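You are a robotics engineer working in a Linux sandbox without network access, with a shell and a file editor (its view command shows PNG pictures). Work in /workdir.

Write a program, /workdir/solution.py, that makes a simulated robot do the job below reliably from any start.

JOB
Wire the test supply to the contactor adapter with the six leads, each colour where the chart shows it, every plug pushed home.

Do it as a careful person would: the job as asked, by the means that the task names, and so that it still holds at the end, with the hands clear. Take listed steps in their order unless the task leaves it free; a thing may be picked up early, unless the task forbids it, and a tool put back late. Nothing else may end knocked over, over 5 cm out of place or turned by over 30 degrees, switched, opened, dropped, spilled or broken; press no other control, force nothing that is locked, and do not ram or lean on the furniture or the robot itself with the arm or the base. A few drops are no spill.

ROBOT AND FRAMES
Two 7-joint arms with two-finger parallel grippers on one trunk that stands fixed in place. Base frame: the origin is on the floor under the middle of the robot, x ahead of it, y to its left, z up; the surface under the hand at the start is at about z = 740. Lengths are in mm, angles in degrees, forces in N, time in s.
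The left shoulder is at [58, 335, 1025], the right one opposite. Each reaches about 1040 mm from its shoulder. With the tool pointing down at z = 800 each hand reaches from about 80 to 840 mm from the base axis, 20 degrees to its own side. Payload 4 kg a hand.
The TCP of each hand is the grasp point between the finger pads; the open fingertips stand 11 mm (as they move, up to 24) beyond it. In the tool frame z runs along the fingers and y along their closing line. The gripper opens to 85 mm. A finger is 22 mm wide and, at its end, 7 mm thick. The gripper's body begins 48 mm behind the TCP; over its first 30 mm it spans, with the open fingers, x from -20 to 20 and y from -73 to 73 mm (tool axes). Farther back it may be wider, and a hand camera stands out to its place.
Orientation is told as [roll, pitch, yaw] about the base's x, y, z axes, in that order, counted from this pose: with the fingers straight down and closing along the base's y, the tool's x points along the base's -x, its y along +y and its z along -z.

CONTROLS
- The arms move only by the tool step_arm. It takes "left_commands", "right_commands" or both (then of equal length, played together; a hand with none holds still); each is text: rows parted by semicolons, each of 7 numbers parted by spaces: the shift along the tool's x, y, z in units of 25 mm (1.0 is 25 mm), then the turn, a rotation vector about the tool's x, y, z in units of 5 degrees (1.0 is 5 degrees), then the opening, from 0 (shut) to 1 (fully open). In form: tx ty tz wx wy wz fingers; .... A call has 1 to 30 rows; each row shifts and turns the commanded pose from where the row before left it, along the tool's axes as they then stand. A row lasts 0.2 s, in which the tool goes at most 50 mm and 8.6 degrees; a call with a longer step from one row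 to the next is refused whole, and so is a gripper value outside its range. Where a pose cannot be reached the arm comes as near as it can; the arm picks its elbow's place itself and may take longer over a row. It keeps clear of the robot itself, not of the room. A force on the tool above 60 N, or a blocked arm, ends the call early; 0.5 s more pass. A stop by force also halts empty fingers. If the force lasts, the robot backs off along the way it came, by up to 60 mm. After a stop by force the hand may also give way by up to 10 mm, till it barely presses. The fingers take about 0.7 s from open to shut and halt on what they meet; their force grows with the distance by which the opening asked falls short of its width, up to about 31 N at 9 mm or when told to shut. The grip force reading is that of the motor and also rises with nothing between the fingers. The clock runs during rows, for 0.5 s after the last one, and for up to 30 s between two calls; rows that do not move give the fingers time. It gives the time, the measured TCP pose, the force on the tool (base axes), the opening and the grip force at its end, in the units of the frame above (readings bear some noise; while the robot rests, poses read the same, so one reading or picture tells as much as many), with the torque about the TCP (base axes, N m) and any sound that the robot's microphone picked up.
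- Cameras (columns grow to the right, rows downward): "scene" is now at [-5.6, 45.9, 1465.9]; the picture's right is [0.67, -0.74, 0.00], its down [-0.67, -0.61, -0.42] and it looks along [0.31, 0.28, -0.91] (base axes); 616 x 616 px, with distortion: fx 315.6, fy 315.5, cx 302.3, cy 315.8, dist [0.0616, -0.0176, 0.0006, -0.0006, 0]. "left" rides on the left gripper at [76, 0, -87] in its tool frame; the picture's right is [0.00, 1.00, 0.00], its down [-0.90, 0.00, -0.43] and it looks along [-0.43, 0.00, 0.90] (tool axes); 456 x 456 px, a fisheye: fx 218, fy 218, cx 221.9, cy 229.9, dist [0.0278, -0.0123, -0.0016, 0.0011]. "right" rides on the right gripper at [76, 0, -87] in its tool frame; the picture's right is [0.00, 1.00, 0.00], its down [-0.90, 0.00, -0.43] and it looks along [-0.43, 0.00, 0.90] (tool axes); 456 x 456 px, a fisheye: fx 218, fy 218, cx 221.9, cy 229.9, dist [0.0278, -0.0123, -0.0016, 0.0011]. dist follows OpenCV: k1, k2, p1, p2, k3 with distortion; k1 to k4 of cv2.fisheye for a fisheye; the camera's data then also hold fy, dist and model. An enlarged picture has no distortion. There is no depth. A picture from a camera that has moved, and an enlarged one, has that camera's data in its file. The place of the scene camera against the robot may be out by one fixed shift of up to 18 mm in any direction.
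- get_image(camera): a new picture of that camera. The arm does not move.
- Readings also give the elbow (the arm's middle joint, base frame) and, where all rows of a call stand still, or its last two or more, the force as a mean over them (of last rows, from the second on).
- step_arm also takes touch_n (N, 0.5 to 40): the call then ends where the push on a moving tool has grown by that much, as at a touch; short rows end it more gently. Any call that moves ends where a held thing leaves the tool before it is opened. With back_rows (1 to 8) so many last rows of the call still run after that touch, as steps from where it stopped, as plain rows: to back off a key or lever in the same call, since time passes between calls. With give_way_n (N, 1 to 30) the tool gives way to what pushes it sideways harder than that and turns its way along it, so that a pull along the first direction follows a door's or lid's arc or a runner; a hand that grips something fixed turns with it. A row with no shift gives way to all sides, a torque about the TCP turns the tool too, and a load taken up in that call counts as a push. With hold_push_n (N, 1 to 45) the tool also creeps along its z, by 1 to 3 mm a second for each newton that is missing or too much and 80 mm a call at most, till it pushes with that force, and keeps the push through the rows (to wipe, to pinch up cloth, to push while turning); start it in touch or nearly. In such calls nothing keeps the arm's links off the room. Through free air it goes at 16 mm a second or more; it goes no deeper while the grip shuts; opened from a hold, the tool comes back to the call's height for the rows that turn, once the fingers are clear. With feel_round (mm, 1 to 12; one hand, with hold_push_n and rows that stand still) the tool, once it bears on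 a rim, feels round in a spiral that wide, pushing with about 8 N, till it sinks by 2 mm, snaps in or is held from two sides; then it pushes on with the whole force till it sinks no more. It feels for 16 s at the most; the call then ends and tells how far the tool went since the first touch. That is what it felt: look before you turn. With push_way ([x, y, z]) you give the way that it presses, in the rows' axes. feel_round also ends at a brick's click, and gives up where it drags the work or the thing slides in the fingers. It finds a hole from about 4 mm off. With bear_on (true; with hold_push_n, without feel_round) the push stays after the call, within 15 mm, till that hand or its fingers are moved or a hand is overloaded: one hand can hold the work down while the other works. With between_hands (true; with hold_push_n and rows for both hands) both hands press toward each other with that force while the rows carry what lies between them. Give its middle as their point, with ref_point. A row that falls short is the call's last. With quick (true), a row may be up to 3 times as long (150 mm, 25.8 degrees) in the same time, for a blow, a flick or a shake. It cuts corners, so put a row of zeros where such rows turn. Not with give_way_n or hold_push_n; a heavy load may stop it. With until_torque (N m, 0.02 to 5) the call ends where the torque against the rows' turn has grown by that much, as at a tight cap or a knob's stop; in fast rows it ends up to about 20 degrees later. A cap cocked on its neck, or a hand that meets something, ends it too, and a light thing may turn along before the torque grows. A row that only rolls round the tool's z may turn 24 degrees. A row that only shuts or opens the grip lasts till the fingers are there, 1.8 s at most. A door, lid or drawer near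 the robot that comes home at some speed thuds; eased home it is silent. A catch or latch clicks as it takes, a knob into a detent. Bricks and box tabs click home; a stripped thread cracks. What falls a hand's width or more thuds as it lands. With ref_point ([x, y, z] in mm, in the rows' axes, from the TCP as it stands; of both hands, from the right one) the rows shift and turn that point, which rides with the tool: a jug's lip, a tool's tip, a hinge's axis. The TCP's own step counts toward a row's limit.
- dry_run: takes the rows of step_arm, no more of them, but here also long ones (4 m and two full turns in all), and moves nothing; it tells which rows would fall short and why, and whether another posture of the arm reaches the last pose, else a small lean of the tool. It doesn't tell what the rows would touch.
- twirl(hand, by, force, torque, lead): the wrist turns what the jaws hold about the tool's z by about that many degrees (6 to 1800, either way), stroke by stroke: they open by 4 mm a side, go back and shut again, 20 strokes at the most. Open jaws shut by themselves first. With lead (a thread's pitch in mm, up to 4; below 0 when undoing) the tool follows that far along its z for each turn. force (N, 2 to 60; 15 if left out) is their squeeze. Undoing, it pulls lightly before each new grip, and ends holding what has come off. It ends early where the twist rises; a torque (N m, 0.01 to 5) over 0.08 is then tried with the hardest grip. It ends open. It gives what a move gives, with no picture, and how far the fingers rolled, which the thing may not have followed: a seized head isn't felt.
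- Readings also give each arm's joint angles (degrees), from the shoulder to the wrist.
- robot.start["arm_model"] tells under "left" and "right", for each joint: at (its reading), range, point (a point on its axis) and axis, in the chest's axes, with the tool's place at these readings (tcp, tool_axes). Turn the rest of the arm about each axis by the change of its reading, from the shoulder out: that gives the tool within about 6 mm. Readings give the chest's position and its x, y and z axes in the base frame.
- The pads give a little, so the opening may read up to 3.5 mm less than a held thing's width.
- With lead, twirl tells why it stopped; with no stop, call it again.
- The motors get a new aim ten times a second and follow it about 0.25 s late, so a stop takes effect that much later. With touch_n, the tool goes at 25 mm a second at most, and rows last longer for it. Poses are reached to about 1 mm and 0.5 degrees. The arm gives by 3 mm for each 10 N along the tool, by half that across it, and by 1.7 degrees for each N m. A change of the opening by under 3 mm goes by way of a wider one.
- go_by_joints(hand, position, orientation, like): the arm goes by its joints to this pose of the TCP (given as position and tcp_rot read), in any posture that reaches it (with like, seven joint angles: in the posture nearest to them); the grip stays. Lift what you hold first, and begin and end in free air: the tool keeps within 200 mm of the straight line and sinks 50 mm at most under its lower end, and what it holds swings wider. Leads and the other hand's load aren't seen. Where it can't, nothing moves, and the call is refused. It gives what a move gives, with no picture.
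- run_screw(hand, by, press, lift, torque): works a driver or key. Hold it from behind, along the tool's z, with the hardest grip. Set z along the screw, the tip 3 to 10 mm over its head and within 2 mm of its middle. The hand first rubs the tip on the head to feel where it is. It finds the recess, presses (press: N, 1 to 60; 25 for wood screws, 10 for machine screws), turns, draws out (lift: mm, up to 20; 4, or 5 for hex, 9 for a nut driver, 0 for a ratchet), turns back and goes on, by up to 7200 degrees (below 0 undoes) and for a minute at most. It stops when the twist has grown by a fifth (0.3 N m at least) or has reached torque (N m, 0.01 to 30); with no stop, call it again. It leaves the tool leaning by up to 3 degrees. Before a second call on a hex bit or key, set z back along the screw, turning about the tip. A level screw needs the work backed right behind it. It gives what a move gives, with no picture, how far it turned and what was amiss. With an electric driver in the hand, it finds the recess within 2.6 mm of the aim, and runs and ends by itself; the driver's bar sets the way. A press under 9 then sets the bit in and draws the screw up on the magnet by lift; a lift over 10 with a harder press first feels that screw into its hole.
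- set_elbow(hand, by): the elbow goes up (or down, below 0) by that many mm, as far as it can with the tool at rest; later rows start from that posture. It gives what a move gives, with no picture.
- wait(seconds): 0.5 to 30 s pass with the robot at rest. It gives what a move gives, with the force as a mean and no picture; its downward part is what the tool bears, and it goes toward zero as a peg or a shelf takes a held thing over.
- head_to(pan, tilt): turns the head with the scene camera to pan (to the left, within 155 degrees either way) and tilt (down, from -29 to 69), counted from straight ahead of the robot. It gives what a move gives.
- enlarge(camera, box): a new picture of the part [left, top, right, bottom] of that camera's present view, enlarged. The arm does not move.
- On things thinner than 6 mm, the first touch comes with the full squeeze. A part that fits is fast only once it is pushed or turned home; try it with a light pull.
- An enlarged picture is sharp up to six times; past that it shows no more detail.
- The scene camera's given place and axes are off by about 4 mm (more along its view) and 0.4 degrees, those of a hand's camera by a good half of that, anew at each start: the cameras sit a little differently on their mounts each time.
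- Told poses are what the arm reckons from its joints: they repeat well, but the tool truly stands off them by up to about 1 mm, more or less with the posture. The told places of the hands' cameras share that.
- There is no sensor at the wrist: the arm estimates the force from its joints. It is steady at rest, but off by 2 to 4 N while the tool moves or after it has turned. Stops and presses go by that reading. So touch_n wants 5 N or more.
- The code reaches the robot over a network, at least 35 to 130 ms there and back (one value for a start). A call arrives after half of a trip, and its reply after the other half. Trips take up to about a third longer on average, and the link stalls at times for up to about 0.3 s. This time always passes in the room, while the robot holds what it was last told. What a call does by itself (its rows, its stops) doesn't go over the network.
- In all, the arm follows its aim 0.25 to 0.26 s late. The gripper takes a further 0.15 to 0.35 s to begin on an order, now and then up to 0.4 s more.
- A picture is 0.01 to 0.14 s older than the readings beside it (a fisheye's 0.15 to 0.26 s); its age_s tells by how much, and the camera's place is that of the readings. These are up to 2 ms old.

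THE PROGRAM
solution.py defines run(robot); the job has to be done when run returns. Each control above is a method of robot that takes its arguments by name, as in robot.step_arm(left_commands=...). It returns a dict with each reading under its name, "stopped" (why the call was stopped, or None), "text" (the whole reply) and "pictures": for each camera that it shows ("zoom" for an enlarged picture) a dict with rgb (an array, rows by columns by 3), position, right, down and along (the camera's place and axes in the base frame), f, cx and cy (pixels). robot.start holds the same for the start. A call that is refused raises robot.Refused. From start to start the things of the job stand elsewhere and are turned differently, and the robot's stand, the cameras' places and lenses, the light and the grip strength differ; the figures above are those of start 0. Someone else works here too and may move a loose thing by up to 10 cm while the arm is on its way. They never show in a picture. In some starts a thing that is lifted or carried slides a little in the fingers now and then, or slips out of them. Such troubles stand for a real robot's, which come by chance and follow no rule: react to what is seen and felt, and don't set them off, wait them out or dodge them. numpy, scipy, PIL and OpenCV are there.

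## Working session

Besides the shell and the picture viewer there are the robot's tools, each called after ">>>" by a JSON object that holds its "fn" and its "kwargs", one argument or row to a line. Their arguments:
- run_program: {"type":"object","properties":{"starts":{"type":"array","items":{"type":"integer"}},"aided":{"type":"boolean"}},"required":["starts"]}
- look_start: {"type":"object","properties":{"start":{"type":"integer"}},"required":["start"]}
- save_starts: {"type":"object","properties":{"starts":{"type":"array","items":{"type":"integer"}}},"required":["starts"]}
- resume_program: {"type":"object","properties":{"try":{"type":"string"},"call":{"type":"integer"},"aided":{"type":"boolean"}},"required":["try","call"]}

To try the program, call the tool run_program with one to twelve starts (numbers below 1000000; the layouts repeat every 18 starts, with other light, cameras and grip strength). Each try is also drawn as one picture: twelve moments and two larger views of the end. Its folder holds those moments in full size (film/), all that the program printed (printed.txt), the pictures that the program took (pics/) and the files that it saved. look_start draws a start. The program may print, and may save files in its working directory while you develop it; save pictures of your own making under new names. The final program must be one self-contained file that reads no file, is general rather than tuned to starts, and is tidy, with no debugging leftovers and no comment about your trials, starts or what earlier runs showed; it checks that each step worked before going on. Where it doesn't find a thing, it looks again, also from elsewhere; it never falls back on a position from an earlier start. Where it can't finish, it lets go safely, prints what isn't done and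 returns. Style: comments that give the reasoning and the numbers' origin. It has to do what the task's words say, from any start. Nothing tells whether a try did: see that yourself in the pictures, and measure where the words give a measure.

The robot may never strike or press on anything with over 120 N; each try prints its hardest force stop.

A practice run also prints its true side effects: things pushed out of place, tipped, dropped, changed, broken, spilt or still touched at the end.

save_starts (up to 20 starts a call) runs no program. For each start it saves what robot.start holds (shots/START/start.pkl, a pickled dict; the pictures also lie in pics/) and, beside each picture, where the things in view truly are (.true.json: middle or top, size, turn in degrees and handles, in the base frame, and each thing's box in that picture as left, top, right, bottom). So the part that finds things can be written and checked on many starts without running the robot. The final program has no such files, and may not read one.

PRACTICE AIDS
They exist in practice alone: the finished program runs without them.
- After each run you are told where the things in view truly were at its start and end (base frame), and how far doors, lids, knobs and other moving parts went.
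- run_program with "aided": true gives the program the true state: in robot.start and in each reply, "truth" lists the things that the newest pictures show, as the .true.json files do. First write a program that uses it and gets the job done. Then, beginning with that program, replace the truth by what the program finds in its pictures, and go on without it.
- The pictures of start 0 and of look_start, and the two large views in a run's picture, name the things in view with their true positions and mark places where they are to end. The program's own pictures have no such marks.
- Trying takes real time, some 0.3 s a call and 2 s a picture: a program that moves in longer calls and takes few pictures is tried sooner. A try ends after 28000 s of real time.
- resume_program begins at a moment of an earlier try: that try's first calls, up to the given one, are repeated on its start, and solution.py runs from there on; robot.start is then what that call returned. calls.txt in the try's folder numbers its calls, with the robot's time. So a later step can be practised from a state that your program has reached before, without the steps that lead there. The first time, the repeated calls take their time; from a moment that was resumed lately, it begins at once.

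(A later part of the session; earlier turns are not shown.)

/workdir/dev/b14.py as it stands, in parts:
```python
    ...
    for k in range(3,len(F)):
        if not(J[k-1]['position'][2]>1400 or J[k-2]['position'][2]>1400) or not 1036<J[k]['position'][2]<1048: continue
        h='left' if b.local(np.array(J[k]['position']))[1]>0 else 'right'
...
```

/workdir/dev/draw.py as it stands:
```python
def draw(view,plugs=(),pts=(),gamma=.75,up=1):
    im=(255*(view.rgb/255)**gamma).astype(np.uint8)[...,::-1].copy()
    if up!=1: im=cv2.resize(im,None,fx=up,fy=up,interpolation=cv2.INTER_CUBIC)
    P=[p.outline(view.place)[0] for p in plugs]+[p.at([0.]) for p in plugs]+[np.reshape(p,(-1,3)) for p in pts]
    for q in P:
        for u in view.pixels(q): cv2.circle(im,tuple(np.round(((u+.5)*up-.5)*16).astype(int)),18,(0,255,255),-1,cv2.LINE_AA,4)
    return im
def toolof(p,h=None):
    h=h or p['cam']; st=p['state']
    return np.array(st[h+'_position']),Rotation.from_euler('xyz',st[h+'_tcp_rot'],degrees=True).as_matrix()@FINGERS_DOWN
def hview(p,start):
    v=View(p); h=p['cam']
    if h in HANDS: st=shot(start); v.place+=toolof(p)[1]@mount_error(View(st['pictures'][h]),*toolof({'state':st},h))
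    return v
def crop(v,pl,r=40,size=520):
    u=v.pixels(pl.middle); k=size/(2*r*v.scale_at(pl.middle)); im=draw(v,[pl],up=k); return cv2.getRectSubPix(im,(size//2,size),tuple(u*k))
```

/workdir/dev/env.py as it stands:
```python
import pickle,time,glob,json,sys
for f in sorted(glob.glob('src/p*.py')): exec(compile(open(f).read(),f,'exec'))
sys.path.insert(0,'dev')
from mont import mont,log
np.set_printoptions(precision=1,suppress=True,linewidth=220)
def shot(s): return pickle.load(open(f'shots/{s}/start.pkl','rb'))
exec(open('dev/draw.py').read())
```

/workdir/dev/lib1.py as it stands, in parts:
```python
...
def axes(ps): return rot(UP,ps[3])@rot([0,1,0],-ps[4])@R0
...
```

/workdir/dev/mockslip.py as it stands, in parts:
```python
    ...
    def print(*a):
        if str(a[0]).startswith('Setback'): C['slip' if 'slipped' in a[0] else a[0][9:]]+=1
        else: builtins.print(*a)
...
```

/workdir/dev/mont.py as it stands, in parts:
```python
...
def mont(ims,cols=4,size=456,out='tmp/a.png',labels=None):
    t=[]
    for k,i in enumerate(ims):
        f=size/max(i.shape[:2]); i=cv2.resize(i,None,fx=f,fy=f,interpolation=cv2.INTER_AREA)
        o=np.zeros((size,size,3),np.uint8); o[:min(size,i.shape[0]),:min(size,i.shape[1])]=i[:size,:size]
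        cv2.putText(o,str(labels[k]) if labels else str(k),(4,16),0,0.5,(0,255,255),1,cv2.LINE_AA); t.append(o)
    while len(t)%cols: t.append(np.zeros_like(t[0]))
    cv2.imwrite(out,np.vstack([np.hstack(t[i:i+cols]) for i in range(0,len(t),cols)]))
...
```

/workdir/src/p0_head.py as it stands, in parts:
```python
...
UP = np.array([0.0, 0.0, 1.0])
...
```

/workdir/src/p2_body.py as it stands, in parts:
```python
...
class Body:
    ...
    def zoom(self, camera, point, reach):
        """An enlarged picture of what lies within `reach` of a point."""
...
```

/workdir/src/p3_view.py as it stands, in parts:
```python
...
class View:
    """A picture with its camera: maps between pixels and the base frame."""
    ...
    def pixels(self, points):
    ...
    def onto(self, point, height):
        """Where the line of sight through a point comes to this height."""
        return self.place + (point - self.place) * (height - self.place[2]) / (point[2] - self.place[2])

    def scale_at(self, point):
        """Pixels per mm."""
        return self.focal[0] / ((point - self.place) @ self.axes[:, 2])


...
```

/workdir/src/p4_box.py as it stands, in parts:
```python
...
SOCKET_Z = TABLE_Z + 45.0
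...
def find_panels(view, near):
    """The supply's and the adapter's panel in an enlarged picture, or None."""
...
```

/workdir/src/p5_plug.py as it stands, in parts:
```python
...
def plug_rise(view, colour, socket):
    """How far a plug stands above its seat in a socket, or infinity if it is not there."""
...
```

>>> {"fn": "run_program", "kwargs": {
  "starts": [834030,500779,727582,629268,848637,852799,737571,439313,451271,186332,835162,647130]
}}

```text
start 834030: the program ran to its end; ended at 947 s after 419 calls; force stops 0; side effects: none; picture: runs/044_start834030/film.png
truly, at the start (base frame, mm): red lead middle [300.0, 622.0, 743.0]; red plug middle [409.0, 615.0, 746.0], turned -106.0 degrees; red plug middle [397.0, 572.0, 746.0], turned -106.0 degrees; grey lead middle [312.0, 442.0, 744.0]; grey plug middle [394.0, 523.0, 746.0], turned -56.0 degrees; grey plug middle [411.0, 480.0, 746.0], turned -55.0 degrees; green lead middle [298.0, 382.0, 744.0]; green plug middle [398.0, 426.0, 746.0], turned -77.0 degrees; green plug middle [408.0, 383.0, 746.0], turned -79.0 degrees; brown lead middle [277.0, 279.0, 743.0]; brown plug middle [382.0, 310.0, 746.0], turned -85.0 degrees; brown plug middle [386.0, 266.0, 746.0], turned -85.0 degrees; blue lead middle [302.0, 172.0, 743.0]; blue plug middle [405.0, 212.0, 746.0], turned -81.0 degrees; blue plug middle [412.0, 168.0, 746.0], turned -81.0 degrees; black lead middle [253.0, 99.0, 743.0]
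truly, at the end (base frame, mm): red lead middle [561.0, 310.0, 854.0]; red plug middle [504.0, 381.0, 800.0], turned -8.0 degrees; red plug middle [507.0, 224.0, 800.0], turned 177.0 degrees; grey lead middle [607.0, 327.0, 872.0]; grey plug middle [553.0, 384.0, 800.0], turned 29.0 degrees; grey plug middle [557.0, 266.0, 800.0], turned -179.0 degrees; green lead middle [555.0, 381.0, 863.0]; green plug middle [507.0, 308.0, 800.0], turned -171.0 degrees; green plug middle [501.0, 423.0, 800.0], turned -30.0 degrees; brown lead middle [577.0, 398.0, 887.0]; brown plug middle [548.0, 468.0, 800.0], turned 1.0 degrees; brown plug middle [557.0, 308.0, 800.0], turned -166.0 degrees; blue lead middle [496.0, 362.0, 886.0]; blue plug middle [498.0, 465.0, 800.0], turned -19.0 degrees; blue plug middle [507.0, 266.0, 800.0], turned -179.0 degrees; black lead middle [573.0, 331.0, 823.0]
All twelve plugs snapped home and stand where the chart shows them.

start 500779: the program ran to its end; ended at 957 s after 438 calls; force stops 0; side effects: none; picture: runs/044_start500779/film.png
truly, at the start (base frame, mm): red lead middle [727.0, 388.0, 743.0]; red plug middle [776.0, 290.0, 746.0], turned -165.0 degrees; red plug middle [734.0, 279.0, 746.0], turned -165.0 degrees; grey lead middle [626.0, 335.0, 743.0]; grey plug middle [675.0, 237.0, 746.0], turned -165.0 degrees; grey plug middle [633.0, 226.0, 746.0], turned -165.0 degrees; green lead middle [576.0, 209.0, 743.0]; green plug middle [667.0, 148.0, 746.0], turned -135.0 degrees; green plug middle [636.0, 117.0, 746.0], turned -135.0 degrees; brown lead middle [456.0, 166.0, 743.0]; brown plug middle [546.0, 103.0, 746.0], turned -137.0 degrees; brown plug middle [513.0, 73.0, 746.0], turned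 -137.0 degrees; blue lead middle [402.0, 79.0, 743.0]; blue plug middle [495.0, 20.0, 746.0], turned -134.0 degrees; blue plug middle [464.0, -11.0, 746.0], turned -134.0 degrees; black lead middle [335.0, 27.0, 743.0]
truly, at the end (base frame, mm): red lead middle [665.0, -21.0, 822.0]; red plug middle [576.0, -54.0, 800.0], turned 144.0 degrees; red plug middle [686.0, 58.0, 800.0], turned -112.0 degrees; grey lead middle [721.0, -44.0, 878.0]; grey plug middle [719.0, 21.0, 800.0], turned -84.0 degrees; grey plug middle [642.0, -56.0, 800.0], turned 175.0 degrees; green lead middle [717.0, 18.0, 872.0]; green plug middle [717.0, 86.0, 800.0], turned -89.0 degrees; green plug middle [633.0, 8.0, 800.0], turned -174.0 degrees; brown lead middle [742.0, -10.0, 880.0]; brown plug middle [781.0, 78.0, 800.0], turned -105.0 degrees; brown plug middle [670.0, -25.0, 800.0], turned 167.0 degrees; blue lead middle [685.0, 27.0, 887.0]; blue plug middle [748.0, 115.0, 800.0], turned -104.0 degrees; blue plug middle [605.0, -23.0, 800.0], turned 175.0 degrees; black lead middle [703.0, -51.0, 871.0]
All twelve plugs snapped home and stand where the chart shows them.

start 727582: the program ran to its end; ended at 918 s after 423 calls; force stops 0; side effects: none; picture: runs/044_start727582/film.png
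truly, at the start (base frame, mm): red lead middle [654.0, 213.0, 744.0]; red plug middle [752.0, 166.0, 746.0], turned -125.0 degrees; red plug middle [726.0, 130.0, 746.0], turned -132.0 degrees; grey lead middle [662.0, 159.0, 743.0]; grey plug middle [728.0, 71.0, 746.0], turned -155.0 degrees; grey plug middle [688.0, 53.0, 746.0], turned -155.0 degrees; green lead middle [554.0, 39.0, 743.0]; green plug middle [647.0, -19.0, 746.0], turned -133.0 degrees; green plug middle [617.0, -51.0, 746.0], turned -133.0 degrees; brown lead middle [494.0, -25.0, 743.0]; brown plug middle [592.0, -75.0, 746.0], turned -128.0 degrees; brown plug middle [565.0, -109.0, 746.0], turned -128.0 degrees; blue lead middle [421.0, -50.0, 743.0]; blue plug middle [509.0, -119.0, 746.0], turned -138.0 degrees; blue plug middle [471.0, -144.0, 746.0], turned -138.0 degrees; black lead middle [363.0, -134.0, 743.0]
truly, at the end (base frame, mm): red lead middle [670.0, -166.0, 822.0]; red plug middle [695.0, -93.0, 800.0], turned 28.0 degrees; red plug middle [587.0, -200.0, 800.0], turned -37.0 degrees; grey lead middle [731.0, -198.0, 874.0]; grey plug middle [731.0, -128.0, 800.0], turned -83.0 degrees; grey plug middle [653.0, -206.0, 800.0], turned 176.0 degrees; green lead middle [727.0, -133.0, 870.0]; green plug middle [725.0, -63.0, 800.0], turned -102.0 degrees; green plug middle [647.0, -141.0, 800.0], turned -167.0 degrees; brown lead middle [752.0, -156.0, 884.0]; brown plug middle [790.0, -69.0, 800.0], turned -103.0 degrees; brown plug middle [682.0, -176.0, 800.0], turned 175.0 degrees; blue lead middle [702.0, -129.0, 882.0]; blue plug middle [755.0, -34.0, 800.0], turned -109.0 degrees; blue plug middle [618.0, -171.0, 800.0], turned 180.0 degrees; black lead middle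 [715.0, -202.0, 866.0]
All twelve plugs snapped home and stand where the chart shows them.

start 629268: the program ran to its end; ended at 1085 s after 507 calls; force stops 0; side effects: none; picture: runs/044_start629268/film.png
truly, at the start (base frame, mm): red lead middle [760.0, 247.0, 743.0]; red plug middle [832.0, 164.0, 746.0], turned -151.0 degrees; red plug middle [793.0, 143.0, 746.0], turned -151.0 degrees; grey lead middle [582.0, 184.0, 743.0]; grey plug middle [680.0, 136.0, 746.0], turned -128.0 degrees; grey plug middle [653.0, 101.0, 746.0], turned -128.0 degrees; green lead middle [544.0, 92.0, 743.0]; green plug middle [633.0, 27.0, 746.0], turned -138.0 degrees; green plug middle [600.0, -3.0, 746.0], turned -138.0 degrees; brown lead middle [466.0, 52.0, 743.0]; brown plug middle [537.0, -31.0, 746.0], turned -151.0 degrees; brown plug middle [499.0, -53.0, 746.0], turned -151.0 degrees; blue lead middle [401.0, -57.0, 743.0]; blue plug middle [486.0, -126.0, 746.0], turned -140.0 degrees; blue plug middle [452.0, -154.0, 746.0], turned -140.0 degrees; black lead middle [304.0, -162.0, 743.0]
truly, at the end (base frame, mm): red lead middle [637.0, -117.0, 829.0]; red plug middle [552.0, -165.0, 800.0], turned 144.0 degrees; red plug middle [660.0, -57.0, 800.0], turned -117.0 degrees; grey lead middle [704.0, -161.0, 863.0]; grey plug middle [695.0, -93.0, 800.0], turned -85.0 degrees; grey plug middle [617.0, -170.0, 800.0], turned 175.0 degrees; green lead middle [698.0, -97.0, 861.0]; green plug middle [690.0, -28.0, 800.0], turned -104.0 degrees; green plug middle [612.0, -105.0, 800.0], turned -169.0 degrees; brown lead middle [715.0, -119.0, 885.0]; brown plug middle [755.0, -33.0, 800.0], turned -106.0 degrees; brown plug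 middle [647.0, -141.0, 801.0], turned 175.0 degrees; blue lead middle [655.0, -79.0, 889.0]; blue plug middle [719.0, 2.0, 800.0], turned -106.0 degrees; blue plug middle [582.0, -135.0, 800.0], turned 178.0 degrees; black lead middle [685.0, -166.0, 862.0]
Setback: the grey plug did not snap home in the supply.
Setback: the right arm has no free way to its goal.
Setback: the right arm has no free way to its goal.
All twelve plugs snapped home and stand where the chart shows them.

start 848637: the program ran to its end; ended at 939 s after 417 calls; force stops 0; side effects: none; picture: runs/044_start848637/film.png
truly, at the start (base frame, mm): red lead middle [703.0, 275.0, 743.0]; red plug middle [750.0, 176.0, 746.0], turned -166.0 degrees; red plug middle [707.0, 166.0, 746.0], turned -166.0 degrees; grey lead middle [554.0, 162.0, 743.0]; grey plug middle [656.0, 121.0, 746.0], turned -123.0 degrees; grey plug middle [632.0, 84.0, 746.0], turned -123.0 degrees; green lead middle [541.0, 86.0, 743.0]; green plug middle [628.0, 19.0, 746.0], turned -139.0 degrees; green plug middle [595.0, -10.0, 746.0], turned -139.0 degrees; brown lead middle [461.0, 85.0, 743.0]; brown plug middle [521.0, -6.0, 746.0], turned -158.0 degrees; brown plug middle [480.0, -23.0, 746.0], turned -158.0 degrees; blue lead middle [374.0, -27.0, 743.0]; blue plug middle [462.0, -93.0, 746.0], turned -139.0 degrees; blue plug middle [429.0, -122.0, 746.0], turned -139.0 degrees; black lead middle [310.0, -116.0, 743.0]
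truly, at the end (base frame, mm): red lead middle [633.0, -132.0, 821.0]; red plug middle [545.0, -160.0, 800.0], turned 162.0 degrees; red plug middle [660.0, -58.0, 800.0], turned -126.0 degrees; grey lead middle [693.0, -161.0, 870.0]; grey plug middle [695.0, -93.0, 801.0], turned -86.0 degrees; grey plug middle [610.0, -161.0, 800.0], turned 179.0 degrees; green lead middle [682.0, -93.0, 872.0]; green plug middle [690.0, -28.0, 800.0], turned -104.0 degrees; green plug middle [600.0, -97.0, 800.0], turned -165.0 degrees; brown lead middle [714.0, -123.0, 875.0]; brown plug middle [755.0, -34.0, 800.0], turned -108.0 degrees; brown plug middle [638.0, -130.0, 800.0], turned -180.0 degrees; blue lead middle [663.0, -90.0, 882.0]; blue plug middle [719.0, 2.0, 800.0], turned -108.0 degrees; blue plug middle [573.0, -128.0, 800.0], turned -177.0 degrees; black lead middle [677.0, -165.0, 865.0]
All twelve plugs snapped home and stand where the chart shows them.

start 852799: the program ran to its end; ended at 1052 s after 465 calls; force stops 0; side effects: none; picture: runs/044_start852799/film.png
truly, at the start (base frame, mm): red lead middle [453.0, 309.0, 743.0]; red plug middle [562.0, 308.0, 746.0], turned -102.0 degrees; red plug middle [553.0, 265.0, 746.0], turned -102.0 degrees; grey lead middle [362.0, 140.0, 743.0]; grey plug middle [470.0, 161.0, 746.0], turned -91.0 degrees; grey plug middle [469.0, 117.0, 746.0], turned -91.0 degrees; green lead middle [408.0, 0.0, 744.0]; green plug middle [509.0, 43.0, 746.0], turned -77.0 degrees; green plug middle [517.0, 0.0, 746.0], turned -77.0 degrees; brown lead middle [400.0, -44.0, 744.0]; brown plug middle [505.0, -46.0, 746.0], turned -105.0 degrees; brown plug middle [506.0, -80.0, 746.0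], turned -100.0 degrees; blue lead middle [418.0, -133.0, 755.0]; blue plug middle [528.0, -132.0, 746.0], turned 77.0 degrees; blue plug middle [513.0, -171.0, 746.0], turned 5.0 degrees; black lead middle [422.0, -224.0, 743.0]
truly, at the end (base frame, mm): red lead middle [660.0, -45.0, 863.0]; red plug middle [607.0, 26.0, 800.0], turned -40.0 degrees; red plug middle [607.0, -126.0, 800.0], turned -135.0 degrees; grey lead middle [713.0, -18.0, 863.0]; grey plug middle [657.0, 26.0, 800.0], turned -41.0 degrees; grey plug middle [657.0, -84.0, 800.0], turned -138.0 degrees; green lead middle [627.0, 29.0, 819.0]; green plug middle [607.0, 68.0, 800.0], turned 85.0 degrees; green plug middle [607.0, -42.0, 800.0], turned 30.0 degrees; brown lead middle [706.0, 25.0, 864.0]; brown plug middle [657.0, 110.0, 800.0], turned -71.0 degrees; brown plug middle [657.0, -42.0, 801.0], turned -139.0 degrees; blue lead middle [598.0, 20.0, 825.0]; blue plug middle [607.0, -84.0, 801.0], turned -66.0 degrees; blue plug middle [607.0, 110.0, 800.0], turned -131.0 degrees; black lead middle [701.0, -35.0, 860.0]
Setback: the fingers met something beside the green plug.
All twelve plugs snapped home and stand where the chart shows them.

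start 737571: the program ran to its end; ended at 1002 s after 443 calls; force stops 0; side effects: none; picture: runs/044_start737571/film.png
truly, at the start (base frame, mm): red lead middle [229.0, 531.0, 743.0]; red plug middle [342.0, 544.0, 746.0], turned -96.0 degrees; red plug middle [329.0, 503.0, 746.0], turned -90.0 degrees; grey lead middle [227.0, 476.0, 743.0]; grey plug middle [334.0, 456.0, 746.0], turned -110.0 degrees; grey plug middle [318.0, 416.0, 746.0], turned -116.0 degrees; green lead middle [309.0, 361.0, 743.0]; green plug middle [417.0, 377.0, 746.0], turned -93.0 degrees; green plug middle [415.0, 333.0, 746.0], turned -93.0 degrees; brown lead middle [288.0, 282.0, 743.0]; brown plug middle [397.0, 286.0, 746.0], turned -100.0 degrees; brown plug middle [390.0, 242.0, 746.0], turned -100.0 degrees; blue lead middle [318.0, 136.0, 743.0]; blue plug middle [418.0, 179.0, 746.0], turned -77.0 degrees; blue plug middle [428.0, 136.0, 746.0], turned -78.0 degrees; black lead middle [317.0, 73.0, 743.0]
truly, at the end (base frame, mm): red lead middle [551.0, 261.0, 841.0]; red plug middle [491.0, 330.0, 800.0], turned 79.0 degrees; red plug middle [507.0, 174.0, 800.0], turned -61.0 degrees; grey lead middle [595.0, 292.0, 872.0]; grey plug middle [541.0, 328.0, 800.0], turned 37.0 degrees; grey plug middle [557.0, 216.0, 800.0], turned 178.0 degrees; green lead middle [522.0, 334.0, 894.0]; green plug middle [493.0, 371.0, 800.0], turned -29.0 degrees; green plug middle [507.0, 258.0, 800.0], turned -164.0 degrees; brown lead middle [589.0, 344.0, 882.0]; brown plug middle [545.0, 411.0, 800.0], turned -15.0 degrees; brown plug middle [557.0, 258.0, 801.0], turned 178.0 degrees; blue lead middle [476.0, 310.0, 880.0]; blue plug middle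 [495.0, 413.0, 800.0], turned -30.0 degrees; blue plug middle [507.0, 216.0, 800.0], turned -179.0 degrees; black lead middle [526.0, 267.0, 822.0]
All twelve plugs snapped home and stand where the chart shows them.

start 439313: the program ran to its end; ended at 949 s after 428 calls; force stops 0; side effects: none; picture: runs/044_start439313/film.png
truly, at the start (base frame, mm): red lead middle [647.0, 160.0, 743.0]; red plug middle [738.0, 99.0, 746.0], turned -136.0 degrees; red plug middle [707.0, 68.0, 746.0], turned -136.0 degrees; grey lead middle [580.0, 127.0, 743.0]; grey plug middle [670.0, 65.0, 746.0], turned -136.0 degrees; grey plug middle [638.0, 34.0, 746.0], turned -136.0 degrees; green lead middle [531.0, 36.0, 743.0]; green plug middle [619.0, -29.0, 746.0], turned -138.0 degrees; green plug middle [586.0, -58.0, 746.0], turned -138.0 degrees; brown lead middle [456.0, 1.0, 743.0]; brown plug middle [526.0, -83.0, 746.0], turned -152.0 degrees; brown plug middle [487.0, -104.0, 746.0], turned -152.0 degrees; blue lead middle [374.0, -138.0, 743.0]; blue plug middle [477.0, -176.0, 746.0], turned -122.0 degrees; blue plug middle [453.0, -214.0, 746.0], turned -122.0 degrees; black lead middle [315.0, -207.0, 743.0]
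truly, at the end (base frame, mm): red lead middle [637.0, -214.0, 853.0]; red plug middle [650.0, -119.0, 800.0], turned -107.0 degrees; red plug middle [544.0, -239.0, 800.0], turned 174.0 degrees; grey lead middle [674.0, -216.0, 816.0]; grey plug middle [609.0, -247.0, 800.0], turned 171.0 degrees; grey plug middle [683.0, -155.0, 800.0], turned -134.0 degrees; green lead middle [689.0, -166.0, 863.0]; green plug middle [681.0, -90.0, 800.0], turned -108.0 degrees; green plug middle [605.0, -181.0, 800.0], turned -173.0 degrees; brown lead middle [714.0, -195.0, 876.0]; brown plug middle [746.0, -99.0, 800.0], turned -110.0 degrees; brown plug middle [639.0, -218.0, 800.0], turned 174.0 degrees; blue lead middle [644.0, -144.0, 888.0]; blue plug middle [712.0, -62.0, 800.0], turned -113.0 degrees; blue plug middle [575.0, -211.0, 800.0], turned 178.0 degrees; black lead middle [664.0, -229.0, 876.0]
All twelve plugs snapped home and stand where the chart shows them.

start 451271: the program ran to its end; ended at 1027 s after 454 calls; force stops 0; side effects: none; picture: runs/044_start451271/film.png
truly, at the start (base frame, mm): red lead middle [390.0, 205.0, 743.0]; red plug middle [471.0, 279.0, 746.0], turned -60.0 degrees; red plug middle [493.0, 241.0, 746.0], turned -60.0 degrees; grey lead middle [344.0, 124.0, 745.0]; grey plug middle [442.0, 156.0, 747.0], turned 112.0 degrees; grey plug middle [452.0, 119.0, 746.0], turned 84.0 degrees; green lead middle [407.0, 50.0, 743.0]; green plug middle [516.0, 56.0, 746.0], turned -97.0 degrees; green plug middle [510.0, 13.0, 746.0], turned -99.0 degrees; brown lead middle [388.0, -65.0, 743.0]; brown plug middle [492.0, -28.0, 746.0], turned -82.0 degrees; brown plug middle [498.0, -72.0, 746.0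], turned -82.0 degrees; blue lead middle [388.0, -175.0, 744.0]; blue plug middle [486.0, -125.0, 746.0], turned -75.0 degrees; blue plug middle [497.0, -168.0, 746.0], turned -74.0 degrees; black lead middle [415.0, -228.0, 744.0]
truly, at the end (base frame, mm): red lead middle [650.0, -45.0, 870.0]; red plug middle [593.0, 23.0, 800.0], turned -41.0 degrees; red plug middle [607.0, -126.0, 800.0], turned -134.0 degrees; grey lead middle [694.0, -21.0, 833.0]; grey plug middle [642.0, 23.0, 800.0], turned 77.0 degrees; grey plug middle [657.0, -84.0, 800.0], turned -49.0 degrees; green lead middle [655.0, 25.0, 862.0]; green plug middle [593.0, 65.0, 800.0], turned -52.0 degrees; green plug middle [607.0, -42.0, 800.0], turned -127.0 degrees; brown lead middle [696.0, 26.0, 873.0]; brown plug middle [643.0, 107.0, 800.0], turned -66.0 degrees; brown plug middle [657.0, -42.0, 800.0], turned -139.0 degrees; blue lead middle [585.0, 11.0, 819.0]; blue plug middle [607.0, -84.0, 800.0], turned -100.0 degrees; blue plug middle [593.0, 107.0, 800.0], turned -54.0 degrees; black lead middle [687.0, -33.0, 875.0]
All twelve plugs snapped home and stand where the chart shows them.

start 186332: the program ran to its end; ended at 941 s after 422 calls; force stops 0; side effects: none; picture: runs/044_start186332/film.png
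truly, at the start (base frame, mm): red lead middle [275.0, 273.0, 743.0]; red plug middle [381.0, 245.0, 746.0], turned -117.0 degrees; red plug middle [361.0, 205.0, 746.0], turned -117.0 degrees; grey lead middle [291.0, 116.0, 743.0]; grey plug middle [398.0, 140.0, 746.0], turned -89.0 degrees; grey plug middle [399.0, 96.0, 746.0], turned -89.0 degrees; green lead middle [261.0, 36.0, 743.0]; green plug middle [370.0, 51.0, 746.0], turned -93.0 degrees; green plug middle [367.0, 7.0, 746.0], turned -93.0 degrees; brown lead middle [314.0, -72.0, 743.0]; brown plug middle [422.0, -52.0, 746.0], turned -91.0 degrees; brown plug middle [421.0, -96.0, 746.0], turned -91.0 degrees; blue lead middle [317.0, -137.0, 743.0]; blue plug middle [427.0, -135.0, 746.0], turned -100.0 degrees; blue plug middle [419.0, -178.0, 746.0], turned -100.0 degrees; black lead middle [291.0, -297.0, 743.0]
truly, at the end (base frame, mm): red lead middle [553.0, -43.0, 869.0]; red plug middle [500.0, 27.0, 800.0], turned -41.0 degrees; red plug middle [507.0, -126.0, 800.0], turned -125.0 degrees; grey lead middle [610.0, -16.0, 860.0]; grey plug middle [550.0, 27.0, 800.0], turned -42.0 degrees; grey plug middle [557.0, -84.0, 800.0], turned -127.0 degrees; green lead middle [559.0, 26.0, 859.0]; green plug middle [500.0, 69.0, 800.0], turned -57.0 degrees; green plug middle [507.0, -42.0, 800.0], turned -113.0 degrees; brown lead middle [600.0, 26.0, 872.0]; brown plug middle [550.0, 111.0, 800.0], turned -58.0 degrees; brown plug middle [557.0, -42.0, 800.0], turned -138.0 degrees; blue lead middle [543.0, 11.0, 868.0]; blue plug middle [500.0, 111.0, 800.0], turned -61.0 degrees; blue plug middle [507.0, -84.0, 800.0], turned -124.0 degrees; black lead middle [600.0, -34.0, 858.0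]
All twelve plugs snapped home and stand where the chart shows them.

start 835162: the program ran to its end; ended at 991 s after 449 calls; force stops 0; side effects: none; picture: runs/044_start835162/film.png
truly, at the start (base frame, mm): red lead middle [306.0, 235.0, 743.0]; red plug middle [403.0, 286.0, 746.0], turned -74.0 degrees; red plug middle [415.0, 244.0, 746.0], turned -74.0 degrees; grey lead middle [250.0, 86.0, 744.0]; grey plug middle [324.0, 166.0, 746.0], turned -55.0 degrees; grey plug middle [352.0, 129.0, 746.0], turned -55.0 degrees; green lead middle [281.0, 79.0, 744.0]; green plug middle [391.0, 80.0, 746.0], turned -101.0 degrees; green plug middle [383.0, 36.0, 746.0], turned -100.0 degrees; brown lead middle [292.0, -78.0, 743.0]; brown plug middle [395.0, -41.0, 746.0], turned -82.0 degrees; brown plug middle [401.0, -84.0, 746.0], turned -82.0 degrees; blue lead middle [291.0, -124.0, 746.0]; blue plug middle [394.0, -112.0, 747.0], turned 104.0 degrees; blue plug middle [391.0, -153.0, 746.0], turned 67.0 degrees; black lead middle [283.0, -212.0, 743.0]
truly, at the end (base frame, mm): red lead middle [560.0, -46.0, 861.0]; red plug middle [508.0, 26.0, 800.0], turned -41.0 degrees; red plug middle [507.0, -126.0, 800.0], turned -135.0 degrees; grey lead middle [613.0, -21.0, 862.0]; grey plug middle [557.0, 26.0, 800.0], turned -56.0 degrees; grey plug middle [557.0, -84.0, 800.0], turned -116.0 degrees; green lead middle [556.0, 34.0, 866.0]; green plug middle [507.0, 68.0, 800.0], turned 81.0 degrees; green plug middle [507.0, -42.0, 800.0], turned -79.0 degrees; brown lead middle [594.0, 46.0, 840.0]; brown plug middle [557.0, -42.0, 800.0], turned -112.0 degrees; brown plug middle [557.0, 110.0, 800.0], turned -51.0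 degrees; blue lead middle [493.0, 17.0, 825.0]; blue plug middle [507.0, 110.0, 800.0], turned 127.0 degrees; blue plug middle [507.0, -84.0, 800.0], turned 97.0 degrees; black lead middle [599.0, -37.0, 861.0]
Setback: the green plug sits askew in the left hand.
All twelve plugs snapped home and stand where the chart shows them.

start 647130: the program ran to its end; ended at 967 s after 448 calls; force stops 0; side effects: none; picture: runs/044_start647130/film.png
truly, at the start (base frame, mm): red lead middle [604.0, 96.0, 744.0]; red plug middle [708.0, 57.0, 746.0], turned -121.0 degrees; red plug middle [686.0, 27.0, 746.0], turned -121.0 degrees; grey lead middle [542.0, 66.0, 746.0]; grey plug middle [614.0, -11.0, 746.0], turned -150.0 degrees; grey plug middle [583.0, -40.0, 746.0], turned -147.0 degrees; green lead middle [564.0, -23.0, 743.0]; green plug middle [626.0, -113.0, 746.0], turned -157.0 degrees; green plug middle [586.0, -131.0, 746.0], turned -157.0 degrees; brown lead middle [443.0, -68.0, 755.0]; brown plug middle [518.0, -144.0, 746.0], turned -140.0 degrees; brown plug middle [489.0, -165.0, 746.0], turned -122.0 degrees; blue lead middle [414.0, -176.0, 743.0]; blue plug middle [496.0, -248.0, 746.0], turned -139.0 degrees; blue plug middle [461.0, -275.0, 746.0], turned -144.0 degrees; black lead middle [300.0, -269.0, 743.0]
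truly, at the end (base frame, mm): red lead middle [643.0, -270.0, 838.0]; red plug middle [660.0, -199.0, 800.0], turned 25.0 degrees; red plug middle [552.0, -306.0, 800.0], turned -4.0 degrees; grey lead middle [703.0, -305.0, 862.0]; grey plug middle [695.0, -234.0, 800.0], turned -85.0 degrees; grey plug middle [617.0, -312.0, 800.0], turned 177.0 degrees; green lead middle [690.0, -240.0, 867.0]; green plug middle [690.0, -169.0, 800.0], turned -109.0 degrees; green plug middle [611.0, -247.0, 800.0], turned -169.0 degrees; brown lead middle [738.0, -269.0, 860.0]; brown plug middle [754.0, -175.0, 800.0], turned 167.0 degrees; brown plug middle [647.0, -282.0, 800.0], turned -48.0 degrees; blue lead middle [662.0, -232.0, 884.0]; blue plug middle [719.0, -140.0, 800.0], turned -109.0 degrees; blue plug middle [582.0, -277.0, 800.0], turned 179.0 degrees; black lead middle [679.0, -311.0, 862.0]
All twelve plugs snapped home and stand where the chart shows them.
```

```bash
cd /workdir && ls runs/044_start629268 runs/044_start629268/film; ls runs/044_start629268/pics | tail -4; cat > dev/ends2.py <<'EOF'
exec(open('dev/env.py').read())
ims=[];lab=[]
for d in sorted(glob.glob(f'runs/{sys.argv[1]}_start*')):
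    f=sorted(glob.glob(d+'/pics/*zoom*.png'),key=lambda p:int(p.split('/')[-1].split('_')[0]))[-1]
    ims.append(cv2.imread(f)); lab.append(d.split('start')[1])
mont(ims,4,490,labels=lab)
EOF
python3 dev/ends2.py 044
```

```text
runs/044_start629268:
calls.txt
film
film.png
pics
printed.txt
solution.py

runs/044_start629268/film:
00_0s.png
01_48s.png
02_87s.png
03_118s.png
04_172s.png
05_247s.png
06_350s.png
07_494s.png
08_689s.png
09_810s.png
10_950s.png
11_1085s.png
556_zoom.json
556_zoom.png
559_zoom.json
559_zoom.png
```

View /workdir/tmp/a.png

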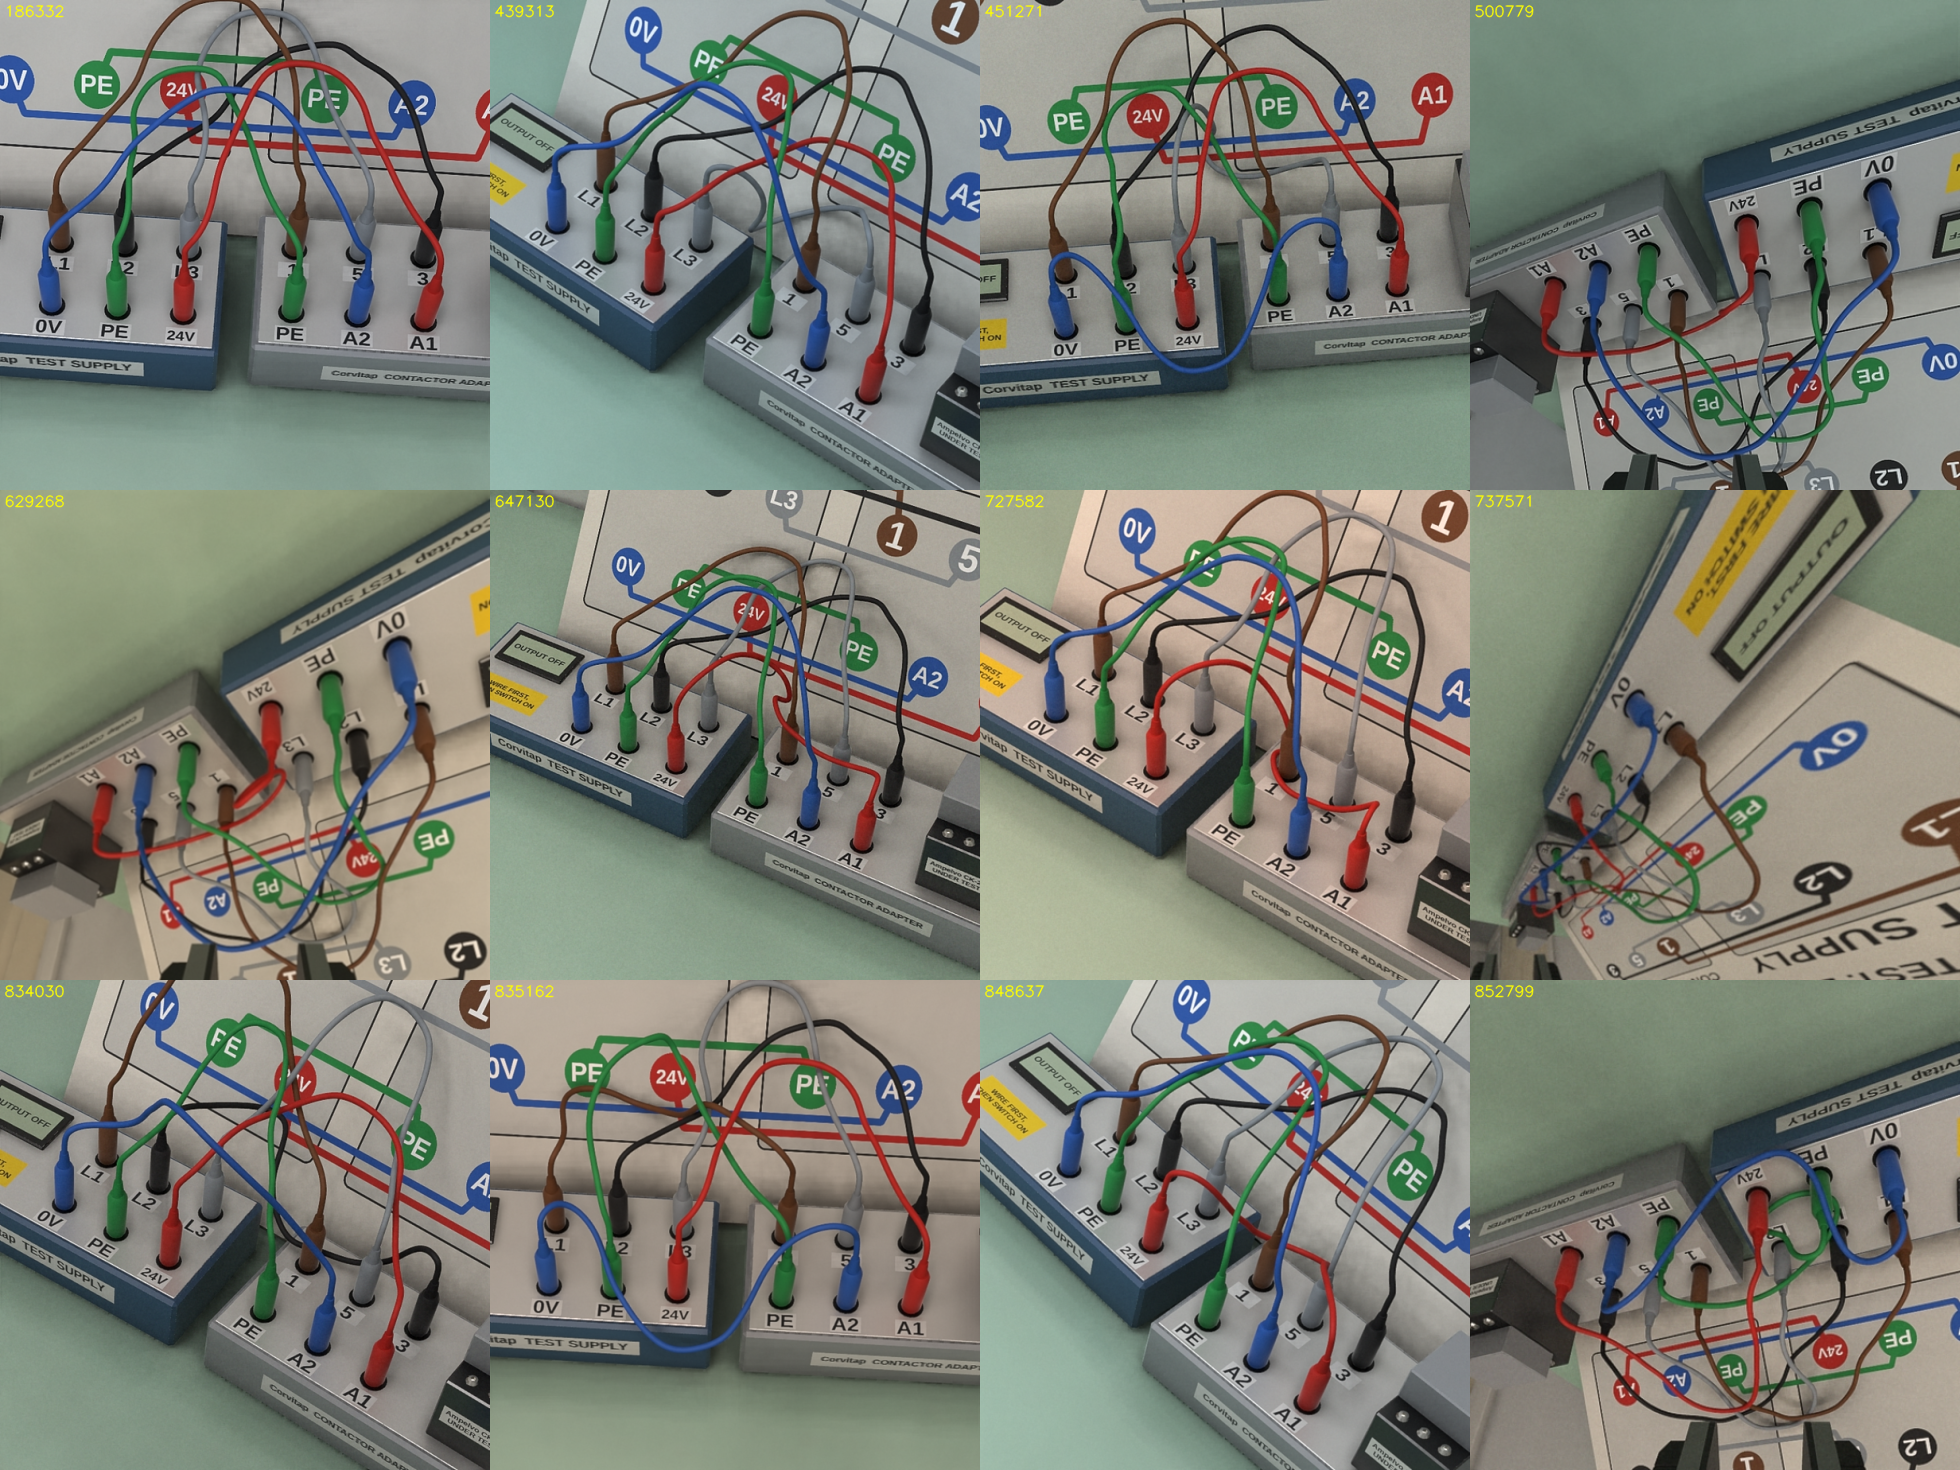

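```bash
cd /workdir && head -c 900 runs/044_start629268/calls.txt; echo; cat runs/044_start629268/pics/559_zoom.json | head -c 600; echo; grep -c -i "thud\|pop" runs/044_*/calls.txt; cat > dev/ends3.py <<'EOF'
exec(open('dev/env.py').read())
ims=[];lab=[]
for d in sorted(glob.glob(f'runs/{sys.argv[1]}_start*')):
    V=[]
    for f in sorted(glob.glob(d+'/pics/*zoom.json'),key=lambda p:int(p.split('/')[-1].split('_')[0])):
        j=json.load(open(f))
        if j['position'][2]>1400 and j['position'][0]<100: V.append((f,j))
    def view(k): f,j=V[k]; return View(dict(j,rgb=cv2.imread(f[:-4]+'png')[...,::-1]))
    v0,v=view(0),view(-1); ray=v0.axes@np.r_[(np.array(v0.rgb.shape[1::-1])/2-v0.centre)/v0.focal,1]
    P=find_panels(v0,v0.onto(v0.place+100*ray,SOCKET_Z))
    W=[['brown','black','grey','blue','green','red'],['brown','grey','black','green','blue','red']]; out=[]
    for p,w in zip(P,W):
        r=np.array([plug_rise(v,c,s) for c,s in zip(w,p.sockets)]); out.append(r[w.index('black')]-np.median(r[np.isfinite(r)]))
        uv=v.pixels(p.sockets[1]+15*UP); h=62*v.scale_at(p.middle); ims.append(cv2.getRectSubPix(np.uint8(v.rgb)[...,::-1].copy(),(int(2*h),int(2*h)),tuple(uv))); lab.append(d.split('start')[1])
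    print(d,np.array(out))
mont([cv2.resize(i,(320,320),interpolation=cv2.INTER_CUBIC) for i in ims],6,320,labels=lab)
EOF
python3 dev/ends3.py 044
```

```text
1 7.4 s step_arm
2 15.2 s go_by_joints
3 15.3 s enlarge
4 16.4 s enlarge
5 20.4 s step_arm
6 20.5 s enlarge
7 21.2 s enlarge
8 22.2 s enlarge
9 26.2 s step_arm
10 26.2 s enlarge
11 28.3 s step_arm
12 28.3 s enlarge
13 29.8 s step_arm
14 31.2 s step_arm
15 32.4 s step_arm
16 33.9 s step_arm
17 47.5 s step_arm
18 50.1 s step_arm
19 54.5 s step_arm
20 58.4 s step_arm
21 62.6 s step_arm
22 66.3 s step_arm
23 67.7 s step_arm
24 72.2 s step_arm
25 73.4 s step_arm
26 73.5 s enlarge
27 75.1 s step_arm
28 75.1 s enlarge
29 76.6 s step_arm
30 76.7 s enlarge
31 81.2 s step_arm
32 86.5 s step_arm
33 94.2 s step_arm
34 95.5 s step_arm
35 95.6 s enlarge
36 97.2 s step_arm
37 97.3 s enlarge
38 98.8 s step_arm
39 98.8 s enlarge
40 100.3 s step_arm
41 100.4 s enlarge
42 101.9 s step_arm
43 101.9 s enlarge
44 105.8 s step_arm
45 111.3 s step_arm
46 118.4 s step_arm
47 118.5 s enlarge
48 120.1 s step_arm
4
{"position": [600.3, 136.0, 1043.1], "right": [0.9664, 0.257, -0.0031], "down": [0.1289, -0.4742, 0.8709], "along": [0.2223, -0.8421, -0.4914], "f": 417.9, "cx": 240.3, "cy": 373.6, "age_s": 0.206}
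runs/044_start186332/calls.txt:0
runs/044_start439313/calls.txt:0
runs/044_start451271/calls.txt:0
runs/044_start500779/calls.txt:0
runs/044_start629268/calls.txt:0
runs/044_start647130/calls.txt:0
runs/044_start727582/calls.txt:0
runs/044_start737571/calls.txt:0
runs/044_start834030/calls.txt:0
runs/044_start835162/calls.txt:0
runs/044_start848637/calls.txt:0
runs/044_start852799/calls.txt:0
runs/044_start186332 [-2.7  1.1]
runs/044_start439313 [0.9 0.2]
runs/044_start451271 [-13.2   0.3]
runs/044_start500779 [1.4 0.9]
runs/044_start629268 [0.2 0.2]
runs/044_start647130 [0.2 0.3]
runs/044_start727582 [-0.1  0.1]
runs/044_start737571 [1.1 0.8]
runs/044_start834030 [1.6 2.5]
runs/044_start835162 [-0.   0.6]
runs/044_start848637 [-0.1  1. ]
runs/044_start852799 [ 0.5 -0.2]
```

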